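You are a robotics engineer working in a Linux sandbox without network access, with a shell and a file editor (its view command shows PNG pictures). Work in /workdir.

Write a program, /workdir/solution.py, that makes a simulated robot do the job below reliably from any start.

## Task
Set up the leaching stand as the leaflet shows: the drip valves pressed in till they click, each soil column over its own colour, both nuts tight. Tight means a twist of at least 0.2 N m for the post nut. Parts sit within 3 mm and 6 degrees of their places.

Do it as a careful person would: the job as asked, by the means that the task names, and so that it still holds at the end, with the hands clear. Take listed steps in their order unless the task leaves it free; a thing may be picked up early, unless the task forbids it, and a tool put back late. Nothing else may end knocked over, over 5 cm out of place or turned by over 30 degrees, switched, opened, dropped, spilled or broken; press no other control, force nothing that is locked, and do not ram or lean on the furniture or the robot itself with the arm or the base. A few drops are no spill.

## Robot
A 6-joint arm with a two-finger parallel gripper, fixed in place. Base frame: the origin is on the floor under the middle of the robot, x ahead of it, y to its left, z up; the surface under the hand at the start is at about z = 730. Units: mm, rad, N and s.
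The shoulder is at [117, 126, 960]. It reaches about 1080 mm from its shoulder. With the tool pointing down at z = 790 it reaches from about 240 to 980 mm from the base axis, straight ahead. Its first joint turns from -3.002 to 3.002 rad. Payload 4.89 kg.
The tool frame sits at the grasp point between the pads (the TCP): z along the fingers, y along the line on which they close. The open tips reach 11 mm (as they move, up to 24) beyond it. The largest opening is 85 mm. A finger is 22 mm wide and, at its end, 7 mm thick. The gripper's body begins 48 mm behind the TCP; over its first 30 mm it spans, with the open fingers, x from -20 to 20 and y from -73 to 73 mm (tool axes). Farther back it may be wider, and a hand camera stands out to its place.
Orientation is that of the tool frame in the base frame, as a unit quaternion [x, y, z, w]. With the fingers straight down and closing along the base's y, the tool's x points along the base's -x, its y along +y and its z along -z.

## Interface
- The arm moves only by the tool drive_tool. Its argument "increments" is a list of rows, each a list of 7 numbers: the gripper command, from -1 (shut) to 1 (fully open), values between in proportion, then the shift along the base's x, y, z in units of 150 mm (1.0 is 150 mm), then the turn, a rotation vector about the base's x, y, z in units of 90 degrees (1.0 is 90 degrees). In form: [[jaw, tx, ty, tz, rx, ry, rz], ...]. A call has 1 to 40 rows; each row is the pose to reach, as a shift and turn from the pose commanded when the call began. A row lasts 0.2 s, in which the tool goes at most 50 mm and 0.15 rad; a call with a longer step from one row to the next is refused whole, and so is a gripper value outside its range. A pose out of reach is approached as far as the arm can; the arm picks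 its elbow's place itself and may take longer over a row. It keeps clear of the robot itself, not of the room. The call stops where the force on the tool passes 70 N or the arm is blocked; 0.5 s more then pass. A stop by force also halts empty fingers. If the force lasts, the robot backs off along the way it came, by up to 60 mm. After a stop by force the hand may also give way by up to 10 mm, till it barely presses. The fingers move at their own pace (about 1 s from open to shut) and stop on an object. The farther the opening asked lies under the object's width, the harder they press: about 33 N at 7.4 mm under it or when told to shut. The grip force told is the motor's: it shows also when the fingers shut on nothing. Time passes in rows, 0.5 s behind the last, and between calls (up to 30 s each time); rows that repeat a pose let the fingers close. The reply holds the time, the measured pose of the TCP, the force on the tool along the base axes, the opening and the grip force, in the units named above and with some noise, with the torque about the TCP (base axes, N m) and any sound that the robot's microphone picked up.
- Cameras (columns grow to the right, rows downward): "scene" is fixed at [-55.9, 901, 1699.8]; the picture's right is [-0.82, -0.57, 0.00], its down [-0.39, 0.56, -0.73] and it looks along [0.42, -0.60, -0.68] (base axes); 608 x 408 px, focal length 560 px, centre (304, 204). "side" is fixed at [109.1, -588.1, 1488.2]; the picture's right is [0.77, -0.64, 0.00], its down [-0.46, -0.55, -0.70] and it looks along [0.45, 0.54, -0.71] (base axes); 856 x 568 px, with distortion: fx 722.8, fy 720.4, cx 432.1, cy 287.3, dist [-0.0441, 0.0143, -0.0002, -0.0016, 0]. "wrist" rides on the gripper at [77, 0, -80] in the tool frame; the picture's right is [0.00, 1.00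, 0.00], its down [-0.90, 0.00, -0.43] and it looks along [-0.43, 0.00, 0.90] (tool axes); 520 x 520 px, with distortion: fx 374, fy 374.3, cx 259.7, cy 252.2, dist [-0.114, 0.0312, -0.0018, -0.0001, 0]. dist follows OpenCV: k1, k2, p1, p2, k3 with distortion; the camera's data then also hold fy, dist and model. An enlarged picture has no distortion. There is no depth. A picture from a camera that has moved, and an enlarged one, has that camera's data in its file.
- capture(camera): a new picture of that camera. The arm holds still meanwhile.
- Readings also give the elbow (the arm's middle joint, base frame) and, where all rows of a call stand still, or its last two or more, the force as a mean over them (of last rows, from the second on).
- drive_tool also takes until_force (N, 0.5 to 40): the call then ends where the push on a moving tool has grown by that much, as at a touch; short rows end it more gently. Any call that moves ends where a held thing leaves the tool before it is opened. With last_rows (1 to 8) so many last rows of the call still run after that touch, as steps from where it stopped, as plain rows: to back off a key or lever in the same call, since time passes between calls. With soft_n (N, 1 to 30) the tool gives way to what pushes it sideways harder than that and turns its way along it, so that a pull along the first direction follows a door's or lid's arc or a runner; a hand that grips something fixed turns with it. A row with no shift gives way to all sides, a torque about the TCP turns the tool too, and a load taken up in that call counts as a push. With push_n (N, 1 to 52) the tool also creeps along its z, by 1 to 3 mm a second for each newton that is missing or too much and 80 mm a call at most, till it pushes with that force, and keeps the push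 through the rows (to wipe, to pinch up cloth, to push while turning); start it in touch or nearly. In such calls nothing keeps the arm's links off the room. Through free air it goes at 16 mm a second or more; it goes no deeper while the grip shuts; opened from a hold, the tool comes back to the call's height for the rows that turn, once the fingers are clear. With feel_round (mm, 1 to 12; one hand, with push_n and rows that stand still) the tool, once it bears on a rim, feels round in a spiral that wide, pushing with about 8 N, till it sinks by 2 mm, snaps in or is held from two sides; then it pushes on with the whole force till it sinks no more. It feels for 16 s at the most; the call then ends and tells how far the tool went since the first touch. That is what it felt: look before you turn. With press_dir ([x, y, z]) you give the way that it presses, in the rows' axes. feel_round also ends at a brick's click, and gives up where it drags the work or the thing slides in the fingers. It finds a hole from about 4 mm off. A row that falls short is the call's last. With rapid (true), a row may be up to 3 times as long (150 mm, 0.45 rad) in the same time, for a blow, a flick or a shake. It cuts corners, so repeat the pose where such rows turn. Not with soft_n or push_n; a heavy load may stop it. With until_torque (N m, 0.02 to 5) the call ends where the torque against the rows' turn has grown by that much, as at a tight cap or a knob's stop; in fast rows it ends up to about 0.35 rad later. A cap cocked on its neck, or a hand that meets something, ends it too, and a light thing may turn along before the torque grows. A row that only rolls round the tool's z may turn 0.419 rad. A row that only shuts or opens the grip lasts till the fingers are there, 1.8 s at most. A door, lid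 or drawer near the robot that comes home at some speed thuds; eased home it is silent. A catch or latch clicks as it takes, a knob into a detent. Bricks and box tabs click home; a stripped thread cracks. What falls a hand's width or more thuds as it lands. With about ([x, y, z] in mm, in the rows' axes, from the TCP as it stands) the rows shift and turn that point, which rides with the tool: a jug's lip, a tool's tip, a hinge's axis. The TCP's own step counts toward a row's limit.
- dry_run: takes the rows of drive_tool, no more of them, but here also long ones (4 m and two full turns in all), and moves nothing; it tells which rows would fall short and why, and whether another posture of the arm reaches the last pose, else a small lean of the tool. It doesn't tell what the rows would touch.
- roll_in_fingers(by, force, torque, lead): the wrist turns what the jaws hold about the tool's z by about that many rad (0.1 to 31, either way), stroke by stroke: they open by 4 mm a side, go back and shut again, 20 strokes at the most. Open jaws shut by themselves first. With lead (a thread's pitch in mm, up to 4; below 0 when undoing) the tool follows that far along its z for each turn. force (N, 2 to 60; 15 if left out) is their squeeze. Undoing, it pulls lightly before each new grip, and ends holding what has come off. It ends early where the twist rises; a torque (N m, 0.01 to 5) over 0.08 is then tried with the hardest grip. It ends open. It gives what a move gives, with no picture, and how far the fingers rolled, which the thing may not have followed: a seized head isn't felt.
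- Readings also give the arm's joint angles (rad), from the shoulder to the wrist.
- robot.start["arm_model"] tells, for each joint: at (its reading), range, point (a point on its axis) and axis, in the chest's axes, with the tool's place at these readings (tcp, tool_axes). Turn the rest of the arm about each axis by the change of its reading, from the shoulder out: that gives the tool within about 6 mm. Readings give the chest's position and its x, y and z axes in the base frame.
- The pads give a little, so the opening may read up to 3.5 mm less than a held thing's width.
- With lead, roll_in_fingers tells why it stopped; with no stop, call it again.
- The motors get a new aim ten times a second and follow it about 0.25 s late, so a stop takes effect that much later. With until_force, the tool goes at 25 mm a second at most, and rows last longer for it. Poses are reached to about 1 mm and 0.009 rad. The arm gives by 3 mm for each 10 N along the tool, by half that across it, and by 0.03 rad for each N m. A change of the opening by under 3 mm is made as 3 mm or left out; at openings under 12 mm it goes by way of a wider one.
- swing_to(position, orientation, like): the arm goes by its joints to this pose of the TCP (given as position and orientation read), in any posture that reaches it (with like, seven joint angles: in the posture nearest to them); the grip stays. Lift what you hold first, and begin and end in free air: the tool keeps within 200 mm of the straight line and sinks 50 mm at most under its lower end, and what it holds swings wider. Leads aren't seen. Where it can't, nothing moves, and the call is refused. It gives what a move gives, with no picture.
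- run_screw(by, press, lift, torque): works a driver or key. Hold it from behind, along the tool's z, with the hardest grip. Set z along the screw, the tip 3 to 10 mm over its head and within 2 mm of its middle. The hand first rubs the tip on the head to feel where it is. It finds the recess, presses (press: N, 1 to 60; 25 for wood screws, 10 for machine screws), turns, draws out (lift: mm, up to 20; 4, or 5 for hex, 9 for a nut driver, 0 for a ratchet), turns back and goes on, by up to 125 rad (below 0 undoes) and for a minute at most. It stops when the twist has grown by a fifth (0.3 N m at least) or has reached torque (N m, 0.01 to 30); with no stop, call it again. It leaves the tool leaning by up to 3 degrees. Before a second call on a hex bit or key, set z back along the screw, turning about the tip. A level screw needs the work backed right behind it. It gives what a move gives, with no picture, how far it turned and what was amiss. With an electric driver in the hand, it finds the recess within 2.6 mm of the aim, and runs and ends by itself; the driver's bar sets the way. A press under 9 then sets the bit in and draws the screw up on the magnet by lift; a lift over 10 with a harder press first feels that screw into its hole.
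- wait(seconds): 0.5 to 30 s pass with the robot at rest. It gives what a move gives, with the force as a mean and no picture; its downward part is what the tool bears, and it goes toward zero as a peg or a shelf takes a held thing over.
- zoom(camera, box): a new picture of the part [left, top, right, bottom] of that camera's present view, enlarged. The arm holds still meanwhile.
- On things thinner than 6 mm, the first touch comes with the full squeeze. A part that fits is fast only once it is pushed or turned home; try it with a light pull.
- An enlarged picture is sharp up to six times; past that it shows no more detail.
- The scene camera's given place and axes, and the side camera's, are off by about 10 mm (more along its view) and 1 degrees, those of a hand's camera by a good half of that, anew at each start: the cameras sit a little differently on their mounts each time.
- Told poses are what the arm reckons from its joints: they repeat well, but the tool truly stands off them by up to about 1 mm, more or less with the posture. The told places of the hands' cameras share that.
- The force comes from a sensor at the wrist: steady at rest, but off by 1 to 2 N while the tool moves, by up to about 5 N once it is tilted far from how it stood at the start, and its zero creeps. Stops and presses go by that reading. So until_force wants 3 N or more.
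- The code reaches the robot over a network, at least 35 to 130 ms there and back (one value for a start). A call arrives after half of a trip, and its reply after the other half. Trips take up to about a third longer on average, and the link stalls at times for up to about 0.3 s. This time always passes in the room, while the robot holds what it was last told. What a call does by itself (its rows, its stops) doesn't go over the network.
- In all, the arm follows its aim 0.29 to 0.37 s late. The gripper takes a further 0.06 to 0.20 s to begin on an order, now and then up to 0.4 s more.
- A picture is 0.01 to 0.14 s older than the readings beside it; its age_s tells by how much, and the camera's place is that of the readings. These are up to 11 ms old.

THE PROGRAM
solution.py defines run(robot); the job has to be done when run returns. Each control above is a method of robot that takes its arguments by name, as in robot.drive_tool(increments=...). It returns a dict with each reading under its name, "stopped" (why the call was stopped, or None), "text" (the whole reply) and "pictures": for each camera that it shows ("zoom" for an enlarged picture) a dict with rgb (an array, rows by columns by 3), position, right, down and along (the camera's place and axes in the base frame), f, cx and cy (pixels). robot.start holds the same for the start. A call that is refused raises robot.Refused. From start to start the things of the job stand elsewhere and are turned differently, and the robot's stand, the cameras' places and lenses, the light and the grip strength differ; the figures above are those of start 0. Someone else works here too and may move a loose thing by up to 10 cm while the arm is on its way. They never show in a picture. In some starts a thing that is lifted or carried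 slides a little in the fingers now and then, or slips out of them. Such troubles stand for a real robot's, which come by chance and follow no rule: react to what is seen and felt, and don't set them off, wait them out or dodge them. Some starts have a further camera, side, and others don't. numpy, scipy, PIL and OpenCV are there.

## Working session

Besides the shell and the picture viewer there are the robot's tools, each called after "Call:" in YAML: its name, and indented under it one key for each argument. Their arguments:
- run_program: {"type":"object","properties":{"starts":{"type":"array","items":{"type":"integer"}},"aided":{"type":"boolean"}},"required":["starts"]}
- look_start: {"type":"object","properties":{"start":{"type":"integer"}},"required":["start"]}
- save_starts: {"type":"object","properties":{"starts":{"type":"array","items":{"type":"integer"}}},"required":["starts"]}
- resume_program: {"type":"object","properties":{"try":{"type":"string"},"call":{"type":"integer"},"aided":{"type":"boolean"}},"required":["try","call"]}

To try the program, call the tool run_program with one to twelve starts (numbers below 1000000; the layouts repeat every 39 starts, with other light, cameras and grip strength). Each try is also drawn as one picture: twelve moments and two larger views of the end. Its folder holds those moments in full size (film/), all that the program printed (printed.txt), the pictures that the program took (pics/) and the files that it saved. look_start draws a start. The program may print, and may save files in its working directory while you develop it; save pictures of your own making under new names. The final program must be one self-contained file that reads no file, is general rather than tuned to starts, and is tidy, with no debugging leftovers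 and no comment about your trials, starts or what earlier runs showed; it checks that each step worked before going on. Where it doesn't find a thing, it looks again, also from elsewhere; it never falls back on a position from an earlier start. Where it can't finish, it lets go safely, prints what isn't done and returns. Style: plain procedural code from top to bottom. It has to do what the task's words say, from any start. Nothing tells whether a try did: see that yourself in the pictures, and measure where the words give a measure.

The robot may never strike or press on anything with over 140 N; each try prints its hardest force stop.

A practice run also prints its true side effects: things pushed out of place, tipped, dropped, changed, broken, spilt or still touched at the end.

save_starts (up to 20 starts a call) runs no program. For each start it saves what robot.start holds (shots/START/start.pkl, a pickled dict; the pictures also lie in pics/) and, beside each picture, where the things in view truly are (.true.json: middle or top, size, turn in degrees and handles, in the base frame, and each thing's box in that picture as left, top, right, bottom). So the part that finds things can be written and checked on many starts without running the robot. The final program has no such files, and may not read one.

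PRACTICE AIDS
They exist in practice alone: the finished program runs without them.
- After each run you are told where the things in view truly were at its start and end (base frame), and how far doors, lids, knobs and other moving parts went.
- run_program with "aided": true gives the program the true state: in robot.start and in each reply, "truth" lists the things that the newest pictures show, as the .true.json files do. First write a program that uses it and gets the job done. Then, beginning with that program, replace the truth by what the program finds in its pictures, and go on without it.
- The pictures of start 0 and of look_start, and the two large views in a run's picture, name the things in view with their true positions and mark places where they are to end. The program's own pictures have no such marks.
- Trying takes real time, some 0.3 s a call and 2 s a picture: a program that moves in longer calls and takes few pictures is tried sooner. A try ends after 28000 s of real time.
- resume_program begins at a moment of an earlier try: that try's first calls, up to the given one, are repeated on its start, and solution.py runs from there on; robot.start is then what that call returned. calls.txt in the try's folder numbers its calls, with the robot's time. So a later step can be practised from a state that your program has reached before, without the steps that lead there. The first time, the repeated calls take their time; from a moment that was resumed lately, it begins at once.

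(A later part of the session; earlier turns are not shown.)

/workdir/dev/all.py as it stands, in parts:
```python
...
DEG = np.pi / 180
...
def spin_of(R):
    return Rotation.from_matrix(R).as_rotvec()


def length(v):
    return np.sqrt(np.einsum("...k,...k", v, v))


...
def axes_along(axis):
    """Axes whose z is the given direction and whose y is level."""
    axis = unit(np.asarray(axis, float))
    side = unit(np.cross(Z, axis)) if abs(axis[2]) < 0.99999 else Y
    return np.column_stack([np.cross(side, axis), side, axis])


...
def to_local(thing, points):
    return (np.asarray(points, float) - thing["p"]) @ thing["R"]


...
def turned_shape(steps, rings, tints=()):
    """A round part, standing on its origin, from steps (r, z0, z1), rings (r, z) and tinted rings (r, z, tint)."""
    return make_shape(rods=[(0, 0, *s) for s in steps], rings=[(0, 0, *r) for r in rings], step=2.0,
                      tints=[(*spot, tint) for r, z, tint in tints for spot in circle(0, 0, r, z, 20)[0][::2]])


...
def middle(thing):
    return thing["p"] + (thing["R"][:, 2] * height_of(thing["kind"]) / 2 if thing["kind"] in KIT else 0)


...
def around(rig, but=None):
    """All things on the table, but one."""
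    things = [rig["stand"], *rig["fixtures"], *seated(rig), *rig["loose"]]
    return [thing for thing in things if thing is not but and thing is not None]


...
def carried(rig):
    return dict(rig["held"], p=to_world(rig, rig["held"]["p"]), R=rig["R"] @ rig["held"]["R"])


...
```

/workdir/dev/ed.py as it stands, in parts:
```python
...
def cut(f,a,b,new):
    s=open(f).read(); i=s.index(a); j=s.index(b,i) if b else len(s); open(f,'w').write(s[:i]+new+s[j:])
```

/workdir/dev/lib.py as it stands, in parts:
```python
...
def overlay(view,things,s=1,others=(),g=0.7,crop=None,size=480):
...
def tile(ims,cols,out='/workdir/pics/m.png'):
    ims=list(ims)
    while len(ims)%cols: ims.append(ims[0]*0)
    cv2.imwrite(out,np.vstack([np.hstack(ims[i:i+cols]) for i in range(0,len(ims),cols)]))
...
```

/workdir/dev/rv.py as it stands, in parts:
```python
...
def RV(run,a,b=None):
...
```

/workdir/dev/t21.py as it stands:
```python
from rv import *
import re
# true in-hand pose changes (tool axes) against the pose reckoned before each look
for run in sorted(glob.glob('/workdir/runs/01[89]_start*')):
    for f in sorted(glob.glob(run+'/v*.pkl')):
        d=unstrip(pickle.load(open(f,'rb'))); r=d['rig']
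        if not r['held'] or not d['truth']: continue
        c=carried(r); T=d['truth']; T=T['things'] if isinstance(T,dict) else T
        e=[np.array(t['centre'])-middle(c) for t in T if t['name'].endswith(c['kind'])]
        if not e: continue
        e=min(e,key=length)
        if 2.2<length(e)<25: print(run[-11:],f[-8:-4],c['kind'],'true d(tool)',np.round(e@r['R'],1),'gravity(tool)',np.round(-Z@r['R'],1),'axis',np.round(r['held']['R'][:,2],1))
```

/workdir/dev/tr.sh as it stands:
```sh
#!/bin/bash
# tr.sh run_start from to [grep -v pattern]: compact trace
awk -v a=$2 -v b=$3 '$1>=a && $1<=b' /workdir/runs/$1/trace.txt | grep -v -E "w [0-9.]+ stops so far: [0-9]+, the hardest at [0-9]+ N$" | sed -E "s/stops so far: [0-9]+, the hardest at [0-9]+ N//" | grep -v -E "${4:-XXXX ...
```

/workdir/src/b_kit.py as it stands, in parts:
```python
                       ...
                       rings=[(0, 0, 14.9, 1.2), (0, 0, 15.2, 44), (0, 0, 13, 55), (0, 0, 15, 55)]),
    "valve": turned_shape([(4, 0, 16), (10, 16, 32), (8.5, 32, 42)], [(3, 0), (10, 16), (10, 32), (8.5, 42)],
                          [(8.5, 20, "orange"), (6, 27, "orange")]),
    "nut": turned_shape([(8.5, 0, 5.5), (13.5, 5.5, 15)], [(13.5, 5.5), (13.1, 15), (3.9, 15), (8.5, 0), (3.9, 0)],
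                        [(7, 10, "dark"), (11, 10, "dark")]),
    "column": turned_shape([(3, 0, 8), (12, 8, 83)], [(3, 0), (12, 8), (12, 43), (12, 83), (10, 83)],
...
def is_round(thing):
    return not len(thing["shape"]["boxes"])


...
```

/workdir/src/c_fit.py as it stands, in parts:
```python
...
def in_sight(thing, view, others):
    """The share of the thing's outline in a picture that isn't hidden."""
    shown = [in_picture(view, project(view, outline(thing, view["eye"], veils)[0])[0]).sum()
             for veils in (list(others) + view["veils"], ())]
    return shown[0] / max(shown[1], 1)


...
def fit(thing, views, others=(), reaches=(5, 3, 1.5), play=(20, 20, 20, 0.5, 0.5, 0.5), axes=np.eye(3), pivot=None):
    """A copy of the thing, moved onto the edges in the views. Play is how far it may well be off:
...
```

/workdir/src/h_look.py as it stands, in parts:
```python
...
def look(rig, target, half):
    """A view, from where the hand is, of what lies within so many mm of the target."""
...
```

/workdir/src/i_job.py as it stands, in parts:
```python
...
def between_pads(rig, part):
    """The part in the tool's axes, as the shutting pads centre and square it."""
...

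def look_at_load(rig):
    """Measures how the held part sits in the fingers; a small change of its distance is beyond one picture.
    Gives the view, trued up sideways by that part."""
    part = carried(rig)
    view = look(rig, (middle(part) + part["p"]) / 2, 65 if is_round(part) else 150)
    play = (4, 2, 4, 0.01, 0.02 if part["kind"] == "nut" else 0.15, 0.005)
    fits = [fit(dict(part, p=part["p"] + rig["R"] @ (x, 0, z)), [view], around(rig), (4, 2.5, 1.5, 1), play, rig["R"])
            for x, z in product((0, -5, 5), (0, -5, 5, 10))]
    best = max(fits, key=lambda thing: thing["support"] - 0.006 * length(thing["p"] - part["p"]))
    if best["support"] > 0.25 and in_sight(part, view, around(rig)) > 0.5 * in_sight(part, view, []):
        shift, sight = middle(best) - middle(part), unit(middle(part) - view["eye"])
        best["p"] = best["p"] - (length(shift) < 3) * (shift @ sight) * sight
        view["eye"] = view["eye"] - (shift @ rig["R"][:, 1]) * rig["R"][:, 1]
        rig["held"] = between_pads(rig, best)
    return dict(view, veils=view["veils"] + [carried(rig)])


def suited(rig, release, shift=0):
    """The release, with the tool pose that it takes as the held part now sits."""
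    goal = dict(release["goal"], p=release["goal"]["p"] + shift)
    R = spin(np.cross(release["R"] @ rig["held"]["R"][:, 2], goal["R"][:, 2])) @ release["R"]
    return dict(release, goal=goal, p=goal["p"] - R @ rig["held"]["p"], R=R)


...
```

```bash
cd /workdir && dev/tr.sh 019_start14 330 700 'stop$|confirm <|pick ->|missing|make_room|shift_aside' | head -70 | cut -c1-150; echo; dev/tr.sh 019_start20 640 900 'stop$|pick ->' | head -80 | cut -c1-150
```

```text
335 lower short 4.0 [612.7 138.8 840.1]
336 load d [0 0 0] rot -.2 s0.71 T[-.1 -.7 .5]
336 insert -> True
338 finish_seat valve -82.5
338 press_valve -82.5
355 . [610.2 121.4 863.4] F [-4.1 -1.2 18.5] w .0 heard: snap
355 press_valve -> True
363 seat valve -82.5 [.4 -.7 -.3] tilt 1.1 s0.66 T[.6 0 .3]
363 fit_one valve
369 pick valve {c0.6 p[702. -164.4 765.2] tilt0 o38}
375 put_down 
379 load d [.2 0 .2] rot 2.6 s0.62 T-
384 lower short 8.4 [597.7 319.1 757.4]
386 fit_one valve
393 pick valve {c1.3 p[603.5 324.9 768.7] tilt30 o38}
398 fit valve d [.6 -1. 0] rot [0 0 0] s0.30
406 load d [-1.2 0 3.3] rot 1.9 s0.61 T-
406 insert {c1.9 p[667.8 138.6 838.7] tilt61 o34}
411 load d [-3. 0 3.] rot -7.4 s0.67 T-
411 fit valve bar d [.2 0 0] rot [0 0 0] s0.77
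415 lower short 10.5 [668.4 141.1 838.9]
416 . [667.4 136.4 837.4] F [-.6 -1.1 6.7] w 19.2 the tool went since the first touch: [-1.2, -4.5, -12.1] | stopped in row 3: it sank and bears again
418 load d [-.5 0 -.4] rot -.4 s0.71 T-
418 insert -> False
418 relocate_stand 
420 . [613.3 114.3 911.8] F [-.2 -.3 -.8] w .0 stopped in row 17: the held thing left the tool; the commanded pose is now the measured one
420 TRAVEL FAILED [613.3 114.3 911.8] [578. 126.5 967.4] 27.999999999999993
432 fit stand d [.8 -2.1 0] rot [0 0 -.5] s0.10
450 fit stand d [0 .3 0] rot [0 0 0] s0.47
451 search_near [543.9 85.3 968.5]
463 fit_one valve
470 push <valve [622.3 -354.2 747.8] ax[-27 96 0] m0.67 s0.67> {c-4.3 p[641.8 -314.3 763.3] tilt0 o41}
477 search_near [628. -374.4 747.9]
490 confirm LOST <valve [622.3 -354.2 747.8] ax[-27 96 0] m0.67 s0.67>
490 new <valve [620.1 -377.5 745.6] ax[-2 100 3] m0.57 s0.60>
490 fit_one valve
496 push <valve [647.9 -155.8 747.7] ax[-100 -1 0] m0.69 s0.69> {c-3.2 p[647.4 -193.6 763.2] tilt0 o41}
504 search_near [668.9 -155.5 747.8]
517 confirm LOST <valve [647.9 -155.8 747.7] ax[-100 -1 0] m0.69 s0.69>
517 new <valve [630.9 39.1 738.7] ax[-100 -9 -1] m0.74 s0.74>
517 fit_one valve
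523 pick valve {c0.6 p[620.2 -375. 764.9] tilt0 o38}
530 put_down 
534 load d [.5 0 .4] rot 2.1 s0.61 T-
542 lower short 7.7 [597.1 318.7 757.1]
544 fit_one valve
551 pick valve {c1.3 p[600 325.7 767.] tilt30 o38}
562 . [600.2 325.5 883.2] F [-.3 -.6 -.8] w .0 heard: thud | stopped in row 4: the held thing left the tool; the commanded pose is now the measured on
562 TRAVEL FAILED [600.2 325.5 883.2] [668.1 93.4 839.] 59.7543714374739
563 search_near [600.2 325.8 884.3]
575 new <valve [700.5 319.8 747.3] ax[24 97 1] m0.64 s0.64>
575 fit_one valve
582 pick valve {c1.3 p[703.3 331.5 767.2] tilt31 o38}
593 load d [-5.2 0 5.] rot -6.3 s0.69 T-
596 load d [0 0 -.1] rot .1 s0.71 T-
596 insert {c1.5 p[662.8 91.5 839.5] tilt53 o34}
597 SETTLE FAILED [662.8 91.5 854.] [663.4 91.1 895.4]
597 insert -> False
597 relocate_stand 
610 fit stand d [0 0 0] rot [0 0 0] s0.47
613 load d [0 0 -.1] rot -.2 s0.67 T-
613 insert {c1.5 p[662.8 91.6 839.5] tilt53 o34}
614 SETTLE FAILED [662.8 91.6 854.] [663.2 91.6 895.2]
614 insert -> False
617 load d [.3 0 .2] rot .3 s0.72 T-
617 insert {c1.5 p[662.8 91.6 839.8] tilt53 o34}
618 SETTLE FAILED [662.8 91.6 854.3] [663.6 91.4 894.3]
618 insert -> False
618 relocate_stand 
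631 fit stand d [-.1 -.1 0] rot [0 0 0] s0.48

652 load d [3.3 0 -.5] rot .0 s0.74 T[.2 .2 -.3]
652 insert {c0.1 p[536. 88.3 884.7] tilt0 o54}
657 load d [0 0 .1] rot .0 s0.76 T[-.1 -.2 -.2]
666 lower short 4.7 [536. 88.3 879.8]
667 load d [-.1 0 0] rot .2 s0.78 T[-.1 -.1 .2]
667 insert -> True
669 finish_seat guide bar .0
676 seat guide bar .0 [-1.3 -.3 0] tilt .1 s0.79 T[1.7 .5 0]
676 fit_one nut
682 confirm <nut [624. -330 740.3] ax[4 -19 98] m0.66 s0.66>
682 pick nut {c0.8 p[624.1 -340.1 760.3] tilt25 o44}
695 load d [-.1 0 -.1] rot .5 s0.67 
695 insert {c0.2 p[440.8 -13.6 909.4] tilt14 o40}
697 load d [.1 0 .1] rot .2 s0.68 
697 fit guide bar d [-.1 -.3 .1] rot [0 0 0] s0.70
704 lower short 3.8 [440.7 -13.9 907.6]
705 load d [.3 0 .2] rot .6 s0.67 
705 insert -> True
707 finish_seat nut -130.0
707 tighten_nut -130.0
716 . [444.6 -7.9 905.2] F [.4 .2 .3] w 40.7 fingers rolled: 19.548 | strokes: 7
717 . [444.2 -8.2 904.2] F [.8 .4 .5] w 40.7 fingers rolled: 15.708 | strokes: 6
718 . [443.9 -7.9 904.4] F [.7 .3 .4] w 40.5 fingers rolled: .995 | strokes: 2 | stopped: the twist at the wrist rose to the torque asked for
718 tighten_nut -> True
726 seat nut -130.0 [-.8 .9 .6] tilt .7 s0.70 
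726 fit_one nut
733 confirm <nut [677. -199.3 747.1] ax[0 0 100] m0.58 s0.58>
733 make_room nut 
733 shift_aside nut 
733 shift_aside -> False
733 push <nut [677. -199.3 747.1] ax[0 0 100] m0.58 s0.58> {c-2.3 p[648.5 -173.3 765.2] tilt0 o41}
742 search_near [677. -199.3 739.6]
755 confirm LOST <nut [677. -199.3 747.1] ax[0 0 100] m0.58 s0.58>
755 new <nut [706.7 -199.5 740.8] ax[71 0 70] m0.67 s0.67>
755 missing {} cpu 2
755 fit_one nut
761 confirm <nut [707.9 -199.2 741.1] ax[70 3 71] m0.58 s0.58>
761 pick nut {c0.6 p[721.1 -198.7 758.4] tilt29 o44}
770 . [721.2 -198.3 867.9] F [.8 .1 1.2] w .0 stopped in row 3: the held thing left the tool; the commanded pose is now the measured one
770 TRAVEL FAILED [721.2 -198.3 867.9] [621.5 177.6 910.1] 15.182237206585983
771 search_near [721.2 -198.4 868.8]
783 new <nut [917.3 -85.5 737.7] ax[-5 0 -100] m0.50 s0.66>
783 missing {} cpu 2
783 fit_one nut
790 confirm <nut [917.9 -84.5 738.6] ax[-4 1 -100] m0.54 s0.72>
790 make_room nut 
790 shift_aside nut 
790 shift_aside -> False
790 fit_one nut
797 confirm <nut [918. -84.6 738.5] ax[-3 0 -100] m0.56 s0.75>
797 make_room nut 
797 shift_aside nut 
797 shift_aside -> False
797 push <nut [918. -84.6 738.5] ax[-3 0 -100] m0.56 s0.75> {c-2.9 p[883. -131.4 755.1] tilt0 o70}
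806 search_near [918.2 -84.6 746.]
819 new <nut [922.3 -80.9 733.6] ax[0 0 100] m0.27 s0.41>
819 missing {} cpu 0
819 fit_one nut
826 confirm <nut [923.1 -80.5 737.7] ax[10 2 -100] m0.45 s0.60>
826 make_room nut 
826 shift_aside nut 
826 shift_aside -> False
826 fit_one nut
834 confirm <nut [923.2 -80.2 737.9] ax[-3 0 -100] m0.57 s0.75>
834 make_room nut 
834 shift_aside nut 
834 shift_aside -> False
834 fit_one nut
842 confirm <nut [923. -80.7 739.1] ax[-2 0 -100] m0.52 s0.69>
842 make_room nut 
842 shift_aside nut 
842 shift_aside -> False
842 fit_one nut
849 confirm <nut [923. -80.5 738.5] ax[-4 0 -100] m0.54 s0.72>
849 make_room nut 
849 shift_aside nut 
849 shift_aside -> False
```

```bash
cd /workdir/dev && sed -i 's/01\[89\]_start/019_start/' t21.py && python t21.py | head -30; cd ..; dev/tr.sh 019_start16 380 900 'stop$|confirm <|pick ->|missing|make_room|shift_aside|fit_one|finish_seat|press_valve|LOST|search_near|fit valve bar' | head -70 | cut -c1-150
```

```text
/019_start0 1086 column true d(tool) [ 2.4 -0.1 -1.5] gravity(tool) [0. 0. 1.] axis [-0. -0. -1.]
/019_start0 1119 column true d(tool) [ 1.3  0.3 -1.9] gravity(tool) [ 0. -0.  1.] axis [-0. -0. -1.]
/019_start0 1130 column true d(tool) [ 1.4  0.2 -2.2] gravity(tool) [ 0. -0.  1.] axis [-0. -0. -1.]
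/019_start1 0696 guide bar true d(tool) [ 0.1 -0.5  4.7] gravity(tool) [-0. -0.  1.] axis [ 0.  0. -1.]
/019_start1 0891 column true d(tool) [ 1.  -0.6 -2.6] gravity(tool) [-0.  0.  1.] axis [ 0. -0. -1.]
/019_start1 0924 column true d(tool) [ 2.4  0.2 -3. ] gravity(tool) [0. 0. 1.] axis [-0.  0. -1.]
/019_start1 0931 column true d(tool) [ 1.7  0.2 -3. ] gravity(tool) [ 0. -0.  1.] axis [-0.  0. -1.]
/019_start1 0963 column true d(tool) [ 2.5  0.2 -2.4] gravity(tool) [ 0.5 -0.   0.8] axis [-0.5 -0.  -0.8]
/019_start1 0965 column true d(tool) [ 2.5  0.5 -2.7] gravity(tool) [ 0.5 -0.   0.9] axis [-0.5 -0.  -0.9]
/019_start1 0974 column true d(tool) [ 2.   0.7 -2.9] gravity(tool) [0.5 0.  0.8] axis [-0.5 -0.  -0.8]
019_start20 0353 valve true d(tool) [0.7 0.6 3. ] gravity(tool) [-0.   0.5  0.9] axis [ 0.9 -0.  -0.5]
019_start20 0356 valve true d(tool) [1.1 0.3 2.4] gravity(tool) [-0.9 -0.   0.5] axis [ 0.9 -0.  -0.5]
019_start20 0652 guide bar true d(tool) [ 3.1  0.  -0.2] gravity(tool) [0. 0. 1.] axis [-0. -0. -1.]
/019_start6 0538 valve true d(tool) [ 0.6 -0.4 -2.3] gravity(tool) [0.9 0.  0.5] axis [-0.9 -0.  -0.5]
396 seat valve 27.5 EMPTY
396 relocate_stand 
408 fit stand d [.1 .1 0] rot [0 0 0] s0.49
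414 seat valve 27.5 EMPTY
426 new <valve [590.2 103.5 822.9] ax[-98 17 -1] m0.44 s0.44>
432 pick valve {c4.1 p[580.1 112.5 843.6] tilt35 o38}
442 load d [.1 0 .1] rot .7 s0.65 T-
442 insert {c1.9 p[498.5 122.5 838.6] tilt59 o34}
447 load d [0 0 0] rot -.2 s0.64 T-
456 lower short 4.3 [499. 121.3 836.9]
457 load d [0 0 0] rot .0 s0.67 T-
457 insert -> True
478 . [500.2 101.4 863.6] F [-1.5 .9 18.] w .0 heard: snap
486 seat valve -82.5 [-.2 -.9 .1] tilt 1.1 s0.65 T-
499 pick column {c1.1 p[721.6 -218.9 818.] tilt29 o42}
509 put_down 
513 load d [-.8 0 -.5] rot -.9 s0.62 T[-.1 .2 .8]
517 lower short 8.3 [577.5 324.3 754.6]
526 pick valve {c0.8 p[643.7 -243.6 764.6] tilt0 o31}
535 put_down 
539 load d [.4 0 .4] rot -.7 s0.61 T-
547 lower short 7.2 [661.3 238.2 749.3]
556 pick valve {c1.3 p[668.2 241.2 759.1] tilt30 o38}
570 load d [-2.1 0 2.3] rot .3 s0.64 T-
570 insert {c1.9 p[588.4 97.2 837.5] tilt60 o34}
573 load d [-.1 0 -.1] rot -.5 s0.64 T-
580 lower short 9.8 [588.4 97.1 835.1]
581 . [589.8 95.5 834.9] F [1.4 -2.8 5.2] w 19.4 the tool went since the first touch: [1.2, -1.5, -10.3] | stopped in row 3: it sank and bears again, 
583 load d [0 0 0] rot .0 s0.64 T-
583 insert -> True
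599 . [608. 86.5 863.7] F [-1.2 .2 10.2] w .0 heard: snap
608 seat valve 27.5 [-.8 -.7 -.3] tilt 1.3 s0.64 T-
627 pick column {c1.1 p[744.6 -116.8 809.8] tilt29 o42}
634 put_down 
638 load d [-2.7 0 1.4] rot -2.9 s0.66 T[.2 .2 3.6]
645 lower short 7.0 [675.6 273.1 747.7]
661 push <valve [715.7 -159.7 747.5] ax[0 -100 -1] m0.64 s0.64 T[.3 -.3 .5]> {c4.1 p[672.9 -138.5 756.8] tilt0 o70}
681 new <valve [721.6 -169.6 746.5] ax[-66 -75 2] m0.51 s0.51 T[.4 -.4 1.5]>
688 push <valve [667.9 -188.6 747.5] ax[-52 -85 -1] m0.63 s0.63> {c-.8 p[664.2 -228.3 765.] tilt0 o14}
713 new <valve [667.4 -177.8 746.6] ax[-99 -14 -4] m0.62 s0.62>
719 pick valve {c3.0 p[650.2 -180.7 766.9] tilt30 o38}
733 load d [.2 0 .2] rot .6 s0.60 T-
733 insert {c1.8 p[553.1 113.4 844.2] tilt60 o34}
738 load d [.4 0 .3] rot .7 s0.64 T-
747 load d [-.4 0 -.3] rot -1.5 s0.63 T-
747 insert -> True
761 . [554. 93.4 863.8] F [-1.4 -2.6 12.8] w .0 heard: snap
769 seat valve -27.5 [-.1 -.9 .1] tilt 1.3 s0.65 T-
776 push <valve [722.4 -169.5 748.2] ax[-66 -75 0] m0.68 s0.68 T[-.4 -.5 -.2]> {c-3.1 p[689.7 -200 763.8] tilt0 o41}
796 new <valve [1031.5 -197.4 736.8] ax[-17 -98 9] m0.35 s0.49 T[-.5 2.4 3.2]>
```

```bash
cd /workdir; dev/tr.sh 019_start16 340 392 | head -50 | cut -c1-170; ls runs/019_start16/v03[5-9]*
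```

```text
341 . [556.6 353.8 765.3] F [-.3 -.7 0] w 19.4 stop
341 lower short 7.4 [556.6 353.7 757.9]
343 shift_aside -> True
343 fit_one valve
350 confirm <valve [556.7 355.3 747.8] ax[23 97 0] m0.70 s0.70>
350 pick valve {c1.3 p[559.2 366.3 767.1] tilt30 o38}
360 pick -> True
364 load d [.3 0 .2] rot .1 s0.59 T-
364 insert {c1.9 p[590.9 95.7 838.5] tilt60 o34}
366 load d [.1 0 0] rot -.8 s0.65 T-
366 fit valve bar d [-1.4 -2.8 -.7] rot [0 0 0] s0.48
369 . [589.6 93.4 845.8] F [.7 -2.8 -.8] w 19.4 stop
371 . [589.4 93.5 845.7] F [.8 -2.5 -.8] w 19.4 stop
371 lower short 9.5 [589.6 92.9 836.2]
372 . [590.4 94.5 840.3] F [.6 -2.1 5.2] w 19.4 the tool went since the first touch: [1.2, 1.3, -5.3] | stopped in row 3: it sank and bears again, or is held from two sid
373 . [590.1 94.6 840.2] F [1.2 -2.6 1.] w 19.4 stop
375 . [589.8 94.8 839.5] F [1.1 -3.5 1.4] w 19.4 stop
377 . [589.5 94.9 839.4] F [1.5 -3.4 1.2] w 19.4 stop
377 lower short 3.2 [590.4 94.5 836.2]
378 load d [-2.6 0 2.7] rot -.2 s0.49 T-
378 insert -> True
380 finish_seat valve 27.5
380 press_valve 27.5
388 press_valve -> False
runs/019_start16/v0350.pkl
runs/019_start16/v0357.pkl
runs/019_start16/v0364.pkl
runs/019_start16/v0366.pkl
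runs/019_start16/v0378.pkl
runs/019_start16/v0393.pkl
runs/019_start16/v0396.pkl
runs/019_start16/v0399.pkl
```

```bash
cd /workdir; dev/tr.sh 019_start0 640 1300 'stop$|confirm <|pick ->|missing|make_room|shift_aside|fit_one|finish_seat|press_valve|LOST|search_near' | head -130 | cut -c1-130
```

```text
641 load d [0 0 0] rot .0 s0.59 T-
641 fit valve bar d [.4 .4 -.1] rot [0 0 0] s0.56
651 load d [.1 0 .1] rot -.3 s0.59 T-
651 insert -> True
669 . [555.3 80.4 863.9] F [.2 1.5 16.6] w .0 heard: snap
677 seat valve 27.5 [.5 .4 -.2] tilt .5 s0.60 T-
684 push <valve [629.3 -271. 747.8] ax[-54 84 -1] m0.66 s0.66> {c-2.2 p[658.3 -253.1 763.3] tilt0 o41}
708 new <valve [613.9 -262.2 746.9] ax[17 99 -1] m0.61 s0.61>
715 push <valve [614.4 -262.3 747.1] ax[17 99 1] m0.61 s0.61> {c-4.9 p[621.1 -222.7 764.6] tilt0 o14}
735 new <valve [600.6 -280.2 746.5] ax[47 88 1] m0.61 s0.61>
742 pick valve {c1.3 p[606.3 -270.3 766.8] tilt30 o38}
753 load d [-3.3 0 4.] rot -3.5 s0.66 T-
756 load d [.1 0 .1] rot .1 s0.64 T-
756 insert {c1.6 p[614.8 86.1 839.6] tilt56 o34}
761 load d [-.1 0 0] rot -.2 s0.68 T-
761 fit valve bar d [.8 .4 -.1] rot [0 0 0] s0.60
766 lower short 10.4 [615.5 86.5 837.4]
767 . [615.9 85.7 847.4] F [2.9 1.2 6.6] w 19.2 the tool went since the first touch: [.4, -.2, -.4]
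770 lower short 9.9 [615.9 85.7 837.4]
770 insert -> False
770 relocate_stand 
783 fit stand d [0 0 0] rot [0 0 0] s0.54
787 load d [2.1 0 -3.4] rot 8.5 s0.60 T-
790 load d [-.2 0 -.1] rot -.4 s0.59 T-
790 insert {c2.1 p[610.1 86.8 836.2] tilt64 o34}
795 load d [.2 0 .1] rot -.1 s0.62 T-
795 fit valve bar d [-.1 0 .2] rot [0 0 0] s0.62
802 lower short 7.7 [610 86.8 834.7]
803 . [609.5 86.9 833.8] F [2.5 3.9 5.4] w 19.2 the tool went since the first touch: [-.5, -.6, -8.3] | stopped in row 3: it sank 
805 load d [.1 0 .1] rot -.2 s0.58 T-
805 insert -> True
819 . [603. 108.4 864.3] F [-2.4 3.9 14.2] w .0 heard: snap
827 seat valve 82.5 [.1 -.5 -.2] tilt .7 s0.61 T-
833 pick guide bar {c0.1 p[540.7 479. 765.2] tilt0 o58}
847 load d [.2 0 .2] rot .2 s0.67 T[.1 -.1 0]
847 insert {c0.1 p[530.4 66.8 885.4] tilt0 o54}
849 load d [.1 0 .1] rot .0 s0.66 T[.2 -.2 .3]
853 lower short 5.2 [530.5 66.9 880.5]
854 load d [0 0 0] rot .3 s0.72 T[-.5 -.2 -.1]
854 insert -> True
864 seat guide bar .0 [.4 .2 .3] tilt .1 s0.71 T[-.3 -.3 -.2]
871 pick nut {c0.1 p[398. -319.9 766.1] tilt0 o44}
885 load d [.3 0 .2] rot .7 s0.54 
885 insert {c0.1 p[417.2 3.5 907.] tilt0 o40}
890 load d [0 0 0] rot .5 s0.57 
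890 fit guide bar d [0 .2 0] rot [0 0 0] s0.58
895 lower short 3.3 [417.3 3.7 905.]
896 load d [.1 0 .1] rot .7 s0.55 
896 insert -> True
898 tighten_nut -130.0
907 . [417.9 4. 905.8] F [0 2.3 -.4] w 40.8 fingers rolled: 19.199 | strokes: 7
908 . [417. 4. 905.2] F [.2 2.5 -.7] w 40.8 fingers rolled: 15.708 | strokes: 6
909 . [416.9 4. 905.4] F [0 2.5 -.3] w 40.5 fingers rolled: .14 | strokes: 2 | stopped: the twist at the wrist rose to the torque 
909 tighten_nut -> True
917 seat nut -130.0 [-.5 .5 .7] tilt 1.1 s0.68 
924 pick nut {c0.1 p[447.9 -139.4 765.8] tilt0 o44}
939 load d [.4 0 .3] rot .7 s0.64 
939 insert {c0.1 p[644.5 130.9 907.2] tilt0 o40}
944 load d [0 0 0] rot .3 s0.61 
944 fit guide bar d [.2 .2 -.2] rot [0 0 0] s0.58
950 lower short 2.9 [644.8 131.1 905.]
951 load d [-.2 0 -.1] rot .9 s0.61 
951 insert -> True
953 tighten_nut 130.0
961 . [644.4 131. 906.1] F [-.5 2.5 -1.] w 39.3 fingers rolled: 18.85 | strokes: 7
962 . [644.3 130.7 903.1] F [-.1 2.8 -.7] w 39.3 fingers rolled: 15.708 | strokes: 6
963 . [644.5 130.9 903.5] F [.1 2.6 -.9] w 39.3 fingers rolled: .681 | strokes: 2 | stopped: the twist at the wrist rose to the to
963 tighten_nut -> True
971 seat nut 130.0 [-.2 .1 .8] tilt 1.6 s0.63 
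977 pick column {c0.2 p[524.2 -317. 816.2] tilt0 o42}
993 load d [-.4 0 -.2] rot -.4 s0.65 T[-.8 -.2 -.4]
993 insert {c0.1 p[461.3 27.1 909.7] tilt0 o38}
995 load d [-.2 0 -.1] rot .5 s0.63 T[-1. .5 -.4]
995 fit guide bar d [.1 .7 .1] rot [0 0 0] s0.44
1001 lower short 2.5 [460.9 27.7 907.7]
1002 load d [-1.6 0 3.4] rot .3 s0.50 T[-2.8 -.7 3.3]
1002 insert -> True
1012 seat column -82.5 [-.7 -.7 -.2] tilt 1.1 s0.62 T[-.4 .2 -.2]
1018 pick column {c0.2 p[616. -143.9 816.2] tilt0 o42}
1034 load d [-.4 0 -.3] rot -.2 s0.64 T[-.7 -.5 -.2]
1034 insert {c0.1 p[556. 80.8 910] tilt0 o38}
1039 load d [.1 0 0] rot .0 s0.61 T[-.2 -.1 -.7]
1039 fit guide bar d [.4 .7 .2] rot [0 0 0] s0.51
1046 load d [0 0 0] rot .0 s0.61 T[-.2 -.2 -.8]
1046 insert -> True
1055 seat column 27.5 [-1.7 -1.2 -.2] tilt 2.0 s0.59 T[.9 .5 -.2]
1061 pick column {c0.2 p[444.6 -286.2 816.4] tilt0 o42}
1074 load d [-.2 0 -.1] rot -.1 s0.64 T[-.4 -.2 -.4]
1074 insert {c0.1 p[508.7 54. 909.6] tilt0 o38}
1079 load d [-1.8 0 2.4] rot .4 s0.63 T[-1.6 0 2.3]
1079 fit guide bar d [.1 .6 .1] rot [0 0 0] s0.42
1086 load d [0 0 0] rot .0 s0.63 T[-2.4 -.5 1.5]
1086 insert -> True
1096 seat column -27.5 [.2 -.7 -.2] tilt 1.2 s0.57 T[-.1 .2 .8]
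1102 pick column {c0.2 p[706.1 -154.5 808.2] tilt0 o42}
1117 load d [-2. 0 2.4] rot -.0 s0.63 T[1.5 .7 2.6]
1117 insert {c0.1 p[603.2 107.7 912.2] tilt0 o38}
1119 load d [0 0 0] rot .4 s0.61 T[1.2 .4 1.9]
1119 fit guide bar d [.5 .2 -.3] rot [0 0 0] s0.36
1130 load d [0 0 0] rot .0 s0.61 T[1.3 .5 2.2]
1130 insert -> True
1140 seat column 82.5 [.3 0 -.5] tilt .4 s0.59 T[-.5 -.5 1.]
1146 pick cup {c0.2 p[559.5 -165.7 772.1] tilt0 o54}
1160 load d [.3 0 .2] rot .9 s0.60 T[-.1 -.7 -.3]
1160 insert {c0.7 p[459.3 26.8 938.6] tilt1 o50}
1165 load d [0 0 0] rot .1 s0.61 T[.2 -.1 .1]
1165 fit column d [-.5 .8 .3] rot [0 0 0] s0.26
1171 load d [-.2 0 -.1] rot -.1 s0.60 T[.3 -.4 -.4]
1171 insert -> True
1181 seat cup -82.5 [-1. .8 -.1] tilt .2 s0.57 T[.1 .5 .1]
1187 pick cup {c0.2 p[693.9 -199.8 772.1] tilt0 o54}
1202 load d [.3 0 .2] rot 1.2 s0.55 T[.3 -.1 .5]
1202 insert {c0.7 p[507.3 53.7 939.1] tilt1 o50}
1207 load d [.2 0 .1] rot .2 s0.55 T[.3 -.5 -.3]
1207 fit column d [.1 .7 .1] rot [0 0 0] s0.32
1213 load d [-.2 0 -.2] rot -.6 s0.56 T[.1 0 0]
1213 insert -> True
1223 seat cup -27.5 [.1 .5 -.2] tilt .7 s0.56 T[-.2 -.3 .3]
1229 pick cup {c0.2 p[447.1 -221.3 772.3] tilt0 o54}
1241 load d [.5 0 .4] rot 1.3 s0.57 T[.5 -.7 0]
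1241 insert {c0.1 p[555.3 80.6 939.6] tilt1 o50}
1246 load d [-.4 0 -.3] rot -.3 s0.57 T[.1 -.4 -.6]
1246 fit column d [.4 .8 .3] rot [0 0 0] s0.34
1249 load d [.1 0 .1] rot -.1 s0.57 T[0 -.5 -.1]
1249 insert -> True
1259 seat cup 27.5 [0 .6 -.3] tilt .9 s0.54 T[-.1 -.4 .4]
1265 pick cup {c1.3 p[672.5 -407.2 756.6] tilt46 o54}
1281 load d [.3 0 .3] rot .8 s0.60 T[0 .4 1.]
1281 insert {c1.7 p[611.9 109. 939.6] tilt44 o50}
1283 load d [.5 0 .4] rot 2.4 s0.64 T[.9 -.4 .6]
```

```bash
cd /workdir/dev && cat > t22.py <<'E'
from rv import *
ims=[]
for run,n in (('019_start6',646),('019_start6',447),('019_start0',1079),('019_start0',1165),('019_start0',890),('019_start16',366)):
    v=RV(run,n)[0]; c=carried(v['rig'])
    ims.append(overlay(v,[c],g=0.5,crop=(middle(c),{'column':45,'cup':30}.get(c['kind'],25)),size=440))
tile(ims,3)
E
python t22.py
```

```text
(no output)
```

View /workdir/pics/m.png

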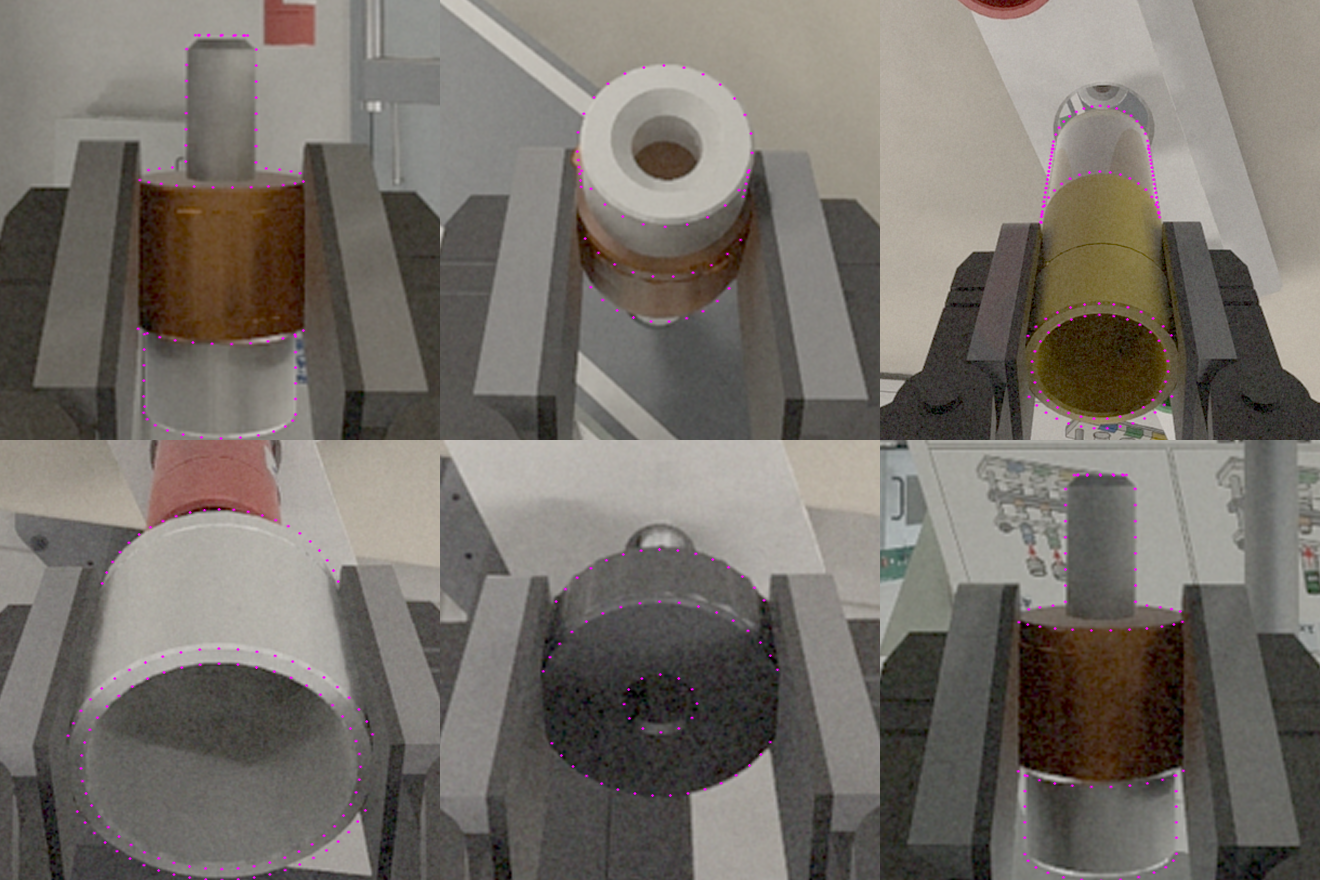

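```bash
cd /workdir && cat > /tmp/e.py <<'E'
exec(open('/workdir/dev/ed.py').read())
J='/workdir/src/i_job.py'; F='/workdir/src/f_plan.py'; C='/workdir/src/c_fit.py'; D='/workdir/src/d_search.py'; H='/workdir/src/h_look.py'; B='/workdir/src/b_kit.py'
cut(J,'def look_at_load','def suited','''def fit_load(rig, view):
    """The held part as one picture shows it. That can't tell its distance, so it is taken either to sit about as
    before, or to have slid along the fingers and turned between them."""
    part, things = carried(rig), around(rig)
    if in_sight(part, view, things) < 0.5 * in_sight(part, view, []):
        return part
    steady = fit(part, [view], things, (2.5, 1.5, 1), (1, 1, 1e-3, 1e-5, 1e-5, 1e-5), axes_along(rig["p"] - view["eye"]))
    play = (0.1, 2, 6, 0.003, 0.04, 0.003) if is_round(part) else (4, 2, 6, 0.01, 0.1, 0.005)
    fits = [fit(dict(part, p=part["p"] + rig["R"] @ (x, 0, z)), [view], things, (4, 2.5, 1.5, 1), play, rig["R"], rig["p"])
            for x, z in product((0,) if is_round(part) else (0, -5, 5), (0, -4, 4, 8, 12))]
    slid = max(fits, key=lambda thing: thing["support"] - 0.004 * length(thing["p"] - part["p"]))
    if length(steady["p"] - part["p"]) < 1.5 and steady["support"] > slid["support"] - 0.1:
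        return steady
    return slid if slid["support"] > 0.25 else part


def look_at_load(rig):
    """Measures how the held part sits in the fingers. Gives the view, trued up sideways by that part."""
    part = carried(rig)
    view = look(rig, (middle(part) + part["p"]) / 2, 65 if is_round(part) else 150)
    part = fit_load(rig, view)
    view["eye"] = view["eye"] - to_local(rig, middle(part))[1] * rig["R"][:, 1]
    rig["held"] = between_pads(rig, part)
    return dict(view, veils=view["veils"] + [carried(rig)])


''')
cut(B,'    "valve": turned_shape','    "nut"','''    "valve": turned_shape([(4, 0, 16), (10, 16, 32), (8.5, 32, 42)],
                          [(3, 0.1), (9.9, 16.1), (9.9, 31.9), (8.4, 41.9), (5.2, 42)],
                          [(8.5, 20, "orange"), (6, 27, "orange")]),
''')
E
python /tmp/e.py; cd dev; cat > t23.py <<'E'
from rv import *
# replay of in-hand looks against truth
E={}
for run in sorted(glob.glob('/workdir/runs/%s_start*'%sys.argv[1])):
    name=os.path.basename(run); held=None; key=None
    L=[int(l.split()[0]) for l in open(run+'/trace.txt') if 'load d' in l]
    nb=0
    for n in L:
        v=RV(name,n)[0]; r=v['rig']; k=tuple(r['held']['taken_at'][0])
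        if 'bar' in r['held']['kind']:
            nb+=1
            if nb>8: continue
        if k==key: r['held']=held
        key=k; c0=carried(r); c=fit_load(r,v); held=r['held']=between_pads(r,c); c=carried(r)
        T=v['truth']; T=T['things'] if isinstance(T,dict) else T or []
        e=[np.array(t['centre'])-middle(c) for t in T if t['name'].endswith(c['kind'])]
        e=min(e+[99*Z],key=length); d=(middle(c)-middle(c0))@r['R']; rot=length(np.cross(c['R'][:,2],c0['R'][:,2]))/DEG
        if length(e)<25: E.setdefault(c['kind'],[]).append(length(e))
        if 1.8<length(e)<25 or length(d)>1.5 or rot>2: print(name,n,c['kind'],'d',d.round(1),'rot %.1f s%.2f'%(rot,c['support']),'err',(e@r['R']).round(1) if length(e)<25 else '-')
for k,e in E.items(): print(k,len(e),np.percentile(e,[50,90,100]))
E
export OMP_NUM_THREADS=1; (python t23.py 018 > /tmp/a.txt &  python t23.py 019 > /tmp/b.txt; wait); cat /tmp/a.txt /tmp/b.txt
```

```text
018_start0 344 valve bar d [-1.3 -0.   1.7] rot 0.3 s0.81 err [ 1.3  0.4 -0.9]
018_start0 349 valve bar d [-0. -0. -0.] rot 0.0 s0.78 err [ 1.8  0.4 -1.5]
018_start0 365 valve bar d [ 0.1 -0.   0.1] rot 0.0 s0.77 err [ 1.2 -0.3 -1.3]
018_start0 370 valve bar d [-0.2 -0.  -0.2] rot 0.0 s0.78 err [ 1.6  0.1 -1.1]
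018_start0 374 valve bar d [0.2 0.  0.2] rot 0.0 s0.78 err [ 0.9  0.1 -1.9]
018_start0 377 valve bar d [-0.1 -0.  -0. ] rot 0.0 s0.78 err [ 1.5 -0.5 -1.2]
018_start0 393 valve bar d [0.3 0.  0.2] rot 0.0 s0.79 err [ 1.9 -0.4 -1.4]
018_start1 606 vial d [ 1.1 -0.   3.4] rot 3.6 s0.44 err [-1.9  0.4  4.4]
018_start1 610 vial d [-0.1 -0.  -0.1] rot 0.0 s0.37 err [-1.5 -0.1  3.7]
018_start16 288 valve bar d [-1.   0.   1.5] rot 0.3 s0.82 err [ 0.7 -0.6 -1. ]
018_start17 347 valve bar d [0. 0. 0.] rot 0.0 s0.74 err [ 1.5 -0.4 -1.2]
018_start20 222 vial d [-0.4  0.  -0.3] rot 0.0 s0.48 err [-1.  -0.   1.6]
018_start20 250 vial d [0.2 0.  0.2] rot 0.0 s0.47 err [-1.   0.4  1.6]
018_start20 253 vial d [-0.  0. -0.] rot 0.0 s0.46 err [-0.7  0.6  1.6]
018_start21 330 valve bar d [-0.4 -0.   2. ] rot 0.2 s0.86 err [ 1.6 -0.4 -1.5]
018_start21 332 valve bar d [-0.6 -0.  -0.6] rot 0.0 s0.85 err [ 1.6 -0.6 -1. ]
018_start21 348 valve bar d [ 0.6 -0.   0.6] rot 0.0 s0.85 err [ 1.7  0.1 -1.6]
018_start21 351 valve bar d [-0.3  0.  -0.3] rot 0.0 s0.85 err [ 1.8 -0.  -1.8]
018_start21 355 valve bar d [-0.  0. -0.] rot 0.0 s0.85 err [ 1.8 -0.1 -1.2]
018_start21 360 valve bar d [-0.1  0.  -0.1] rot 0.0 s0.85 err [ 1.6  0.  -1.2]
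018_start21 376 valve bar d [ 1.  -0.   5.2] rot 0.3 s0.87 err [ 1.4  0.1 -1.3]
018_start22 282 valve bar d [-0.2 -0.   1.5] rot 0.3 s0.85 err [ 1.   0.1 -1.3]
018_start6 286 valve bar d [-1.  -0.   1.3] rot 0.4 s0.85 err [ 0.1 -0.4 -0.9]
018_start6 312 valve bar d [ 0.3 -0.   0.3] rot 0.0 s0.79 err [ 0.7 -0.1 -1.7]
018_start90 321 valve bar d [-0.7 -0.   1.5] rot 0.2 s0.86 err [ 0.4 -0.2 -1.2]
vial 217 [0.74 1.26 4.79]
valve bar 64 [1.48 2.09 2.52]
019_start0 312 valve bar d [-1.2 -0.   1.5] rot 0.2 s0.83 err [ 0.7 -0.  -1.6]
019_start0 326 valve bar d [-0.2 -0.  -0.2] rot 0.0 s0.80 err [ 1.5  0.  -1.2]
019_start1 340 valve bar d [-1.3  0.   1. ] rot 0.8 s0.84 err [ 1.3 -0.2 -1.5]
019_start1 367 valve d [-1.   0.   1.6] rot 2.5 s0.65 err -
019_start1 433 valve d [-1.  -0.   1.2] rot 2.0 s0.64 err -
019_start1 640 valve d [-0.2 -0.  -0.2] rot 0.0 s0.61 err [-1.3  0.8  1.3]
019_start1 696 guide bar d [ 0.1 -0.   5.1] rot 0.1 s0.69 err [-0.1 -0.5 -0.4]
019_start1 879 column d [-0.8  0.   2.3] rot 1.1 s0.64 err [ 0.7  0.5 -0.6]
019_start16 294 valve bar d [-0.8 -0.   2. ] rot 0.4 s0.82 err [ 0.5 -0.6 -1.4]
019_start20 356 valve d [-0.7  0.  -0.7] rot 0.0 s0.43 err [2.  0.3 3.2]
019_start20 359 valve d [-0.1 -0.  -0.1] rot 0.0 s0.47 err [1.5 0.2 3.7]
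019_start20 361 valve d [-0.3 -0.  -0.3] rot 0.0 s0.48 err [ 2.4 -0.5  3.9]
019_start20 369 valve d [0.2 0.  0.2] rot 0.0 s0.45 err [ 2.  -0.3  3.8]
019_start20 652 guide bar d [ 3.4 -0.  -0.5] rot 0.0 s0.74 err [-0.2  0.   0.3]
019_start6 292 valve bar d [-1.4 -0.   0.9] rot 0.2 s0.85 err [ 1.6 -0.1 -1.1]
019_start6 297 valve bar d [0.1 0.  0.1] rot 0.0 s0.79 err [ 1.6 -0.  -1. ]
vial 74 [0.72 1.01 1.42]
valve bar 18 [1.2  1.93 2.  ]
valve 19 [1.08 4.04 4.57]
guide bar 10 [0.4  0.65 0.7 ]
column 30 [0.89 1.27 1.53]
cup 24 [0.78 1.05 1.3 ]
```

```bash
cd /workdir/dev; ./tr.sh 019_start20 340 380 'stop$' | cut -c1-150; ./tr.sh 018_start1 600 612 | cut -c1-150; cat > t22.py <<'E'
from rv import *
ims=[]
for run,n in (('019_start20',356),('018_start1',606),('019_start14',406)):
    v=RV(run,n)[0]; rig=v['rig']; part=carried(rig)
    for z in (0,-4,4,8,12):
        t=fit(dict(part, p=part["p"] + rig["R"] @ (0, 0, z)), [v], around(rig), (4, 2.5, 1.5, 1), (0.1, 2, 6, 0.003, 0.04, 0.003), rig["R"], rig["p"])
        print(z,(middle(t)-middle(part))@rig['R'],spin_of(t['R']@part['R'].T)@rig['R']/DEG,t['support'])
    ims.append(overlay(v,[part],g=0.5,crop=(middle(part),40),size=440))
tile(ims,3)
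E
python t22.py
```

```text
340 lower short 4.7 [501.3 24.2 837.5]
340 insert -> False
340 relocate_stand 
353 fit stand d [-.2 -.1 0] rot [0 0 0] s0.52
356 load d [-.6 0 3.8] rot 9.9 s0.67 T[.2 -.4 2.1]
359 load d [0 0 0] rot .2 s0.71 T[.1 -.2 1.4]
359 insert {c1.3 p[579.5 129.2 845.7] tilt49 o34}
361 load d [-.4 0 -.3] rot -.3 s0.70 T[0 .9 2.1]
361 fit valve bar d [.4 1.2 .2] rot [0 0 0] s0.57
369 load d [.3 0 .2] rot .3 s0.69 T[-.1 .4 1.8]
369 insert -> True
371 finish_seat valve 82.5
371 press_valve 82.5
602 pick -> True
602 put_down 
606 load d [-1.1 0 8.] rot 6.0 s0.59 T[-.2 .5 .2]
610 load d [-.1 0 -.1] rot .4 s0.51 T[-.8 0 .9]
0 [ 0.35  0.33 -2.68] [-0.    0.87 -0.  ] 0.4969771021543761
-4 [ 0.32  0.33 -2.58] [-0.    0.95 -0.  ] 0.498415901921963
4 [-0.46 -0.2   4.36] [ 0.   -0.98 -0.  ] 0.3359234370136752
8 [-0.57 -0.21  4.46] [ 0.   -1.05 -0.  ] 0.3367853881454539
12 [ 0.04 -0.72 12.6 ] [ 0.    0.06 -0.  ] 0.18778543053582927
0 [-0.45  0.23  2.02] [-0.   -1.86  0.01] 0.32839960445138694
-4 [ 0.8   0.74 -3.12] [-0.    4.41  0.  ] 0.28963173361197986
4 [1.14 0.05 3.37] [0.   3.62 0.05] 0.43876273286019846
8 [-1.7   0.55 10.88] [-0.   -4.53 -0.01] 0.3290636436373382
12 [-2.01  0.53 11.3 ] [-0.   -4.52 -0.01] 0.35394921328077256
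0 [-0.17 -0.12  1.56] [-0.01 -0.42  0.02] 0.6109023135195146
-4 [ 0.07 -0.26 -1.88] [ 0.    0.21 -0.  ] 0.3821631517656147
4 [-0.28 -0.11  1.69] [-0.01 -0.58  0.02] 0.6130882273199766
8 [-0.55 -0.08  2.19] [-0.01 -1.02  0.02] 0.6143726685759037
12 [ 1.01 -0.43 14.7 ] [-0.    1.67  0.01] 0.34118843269141375
```

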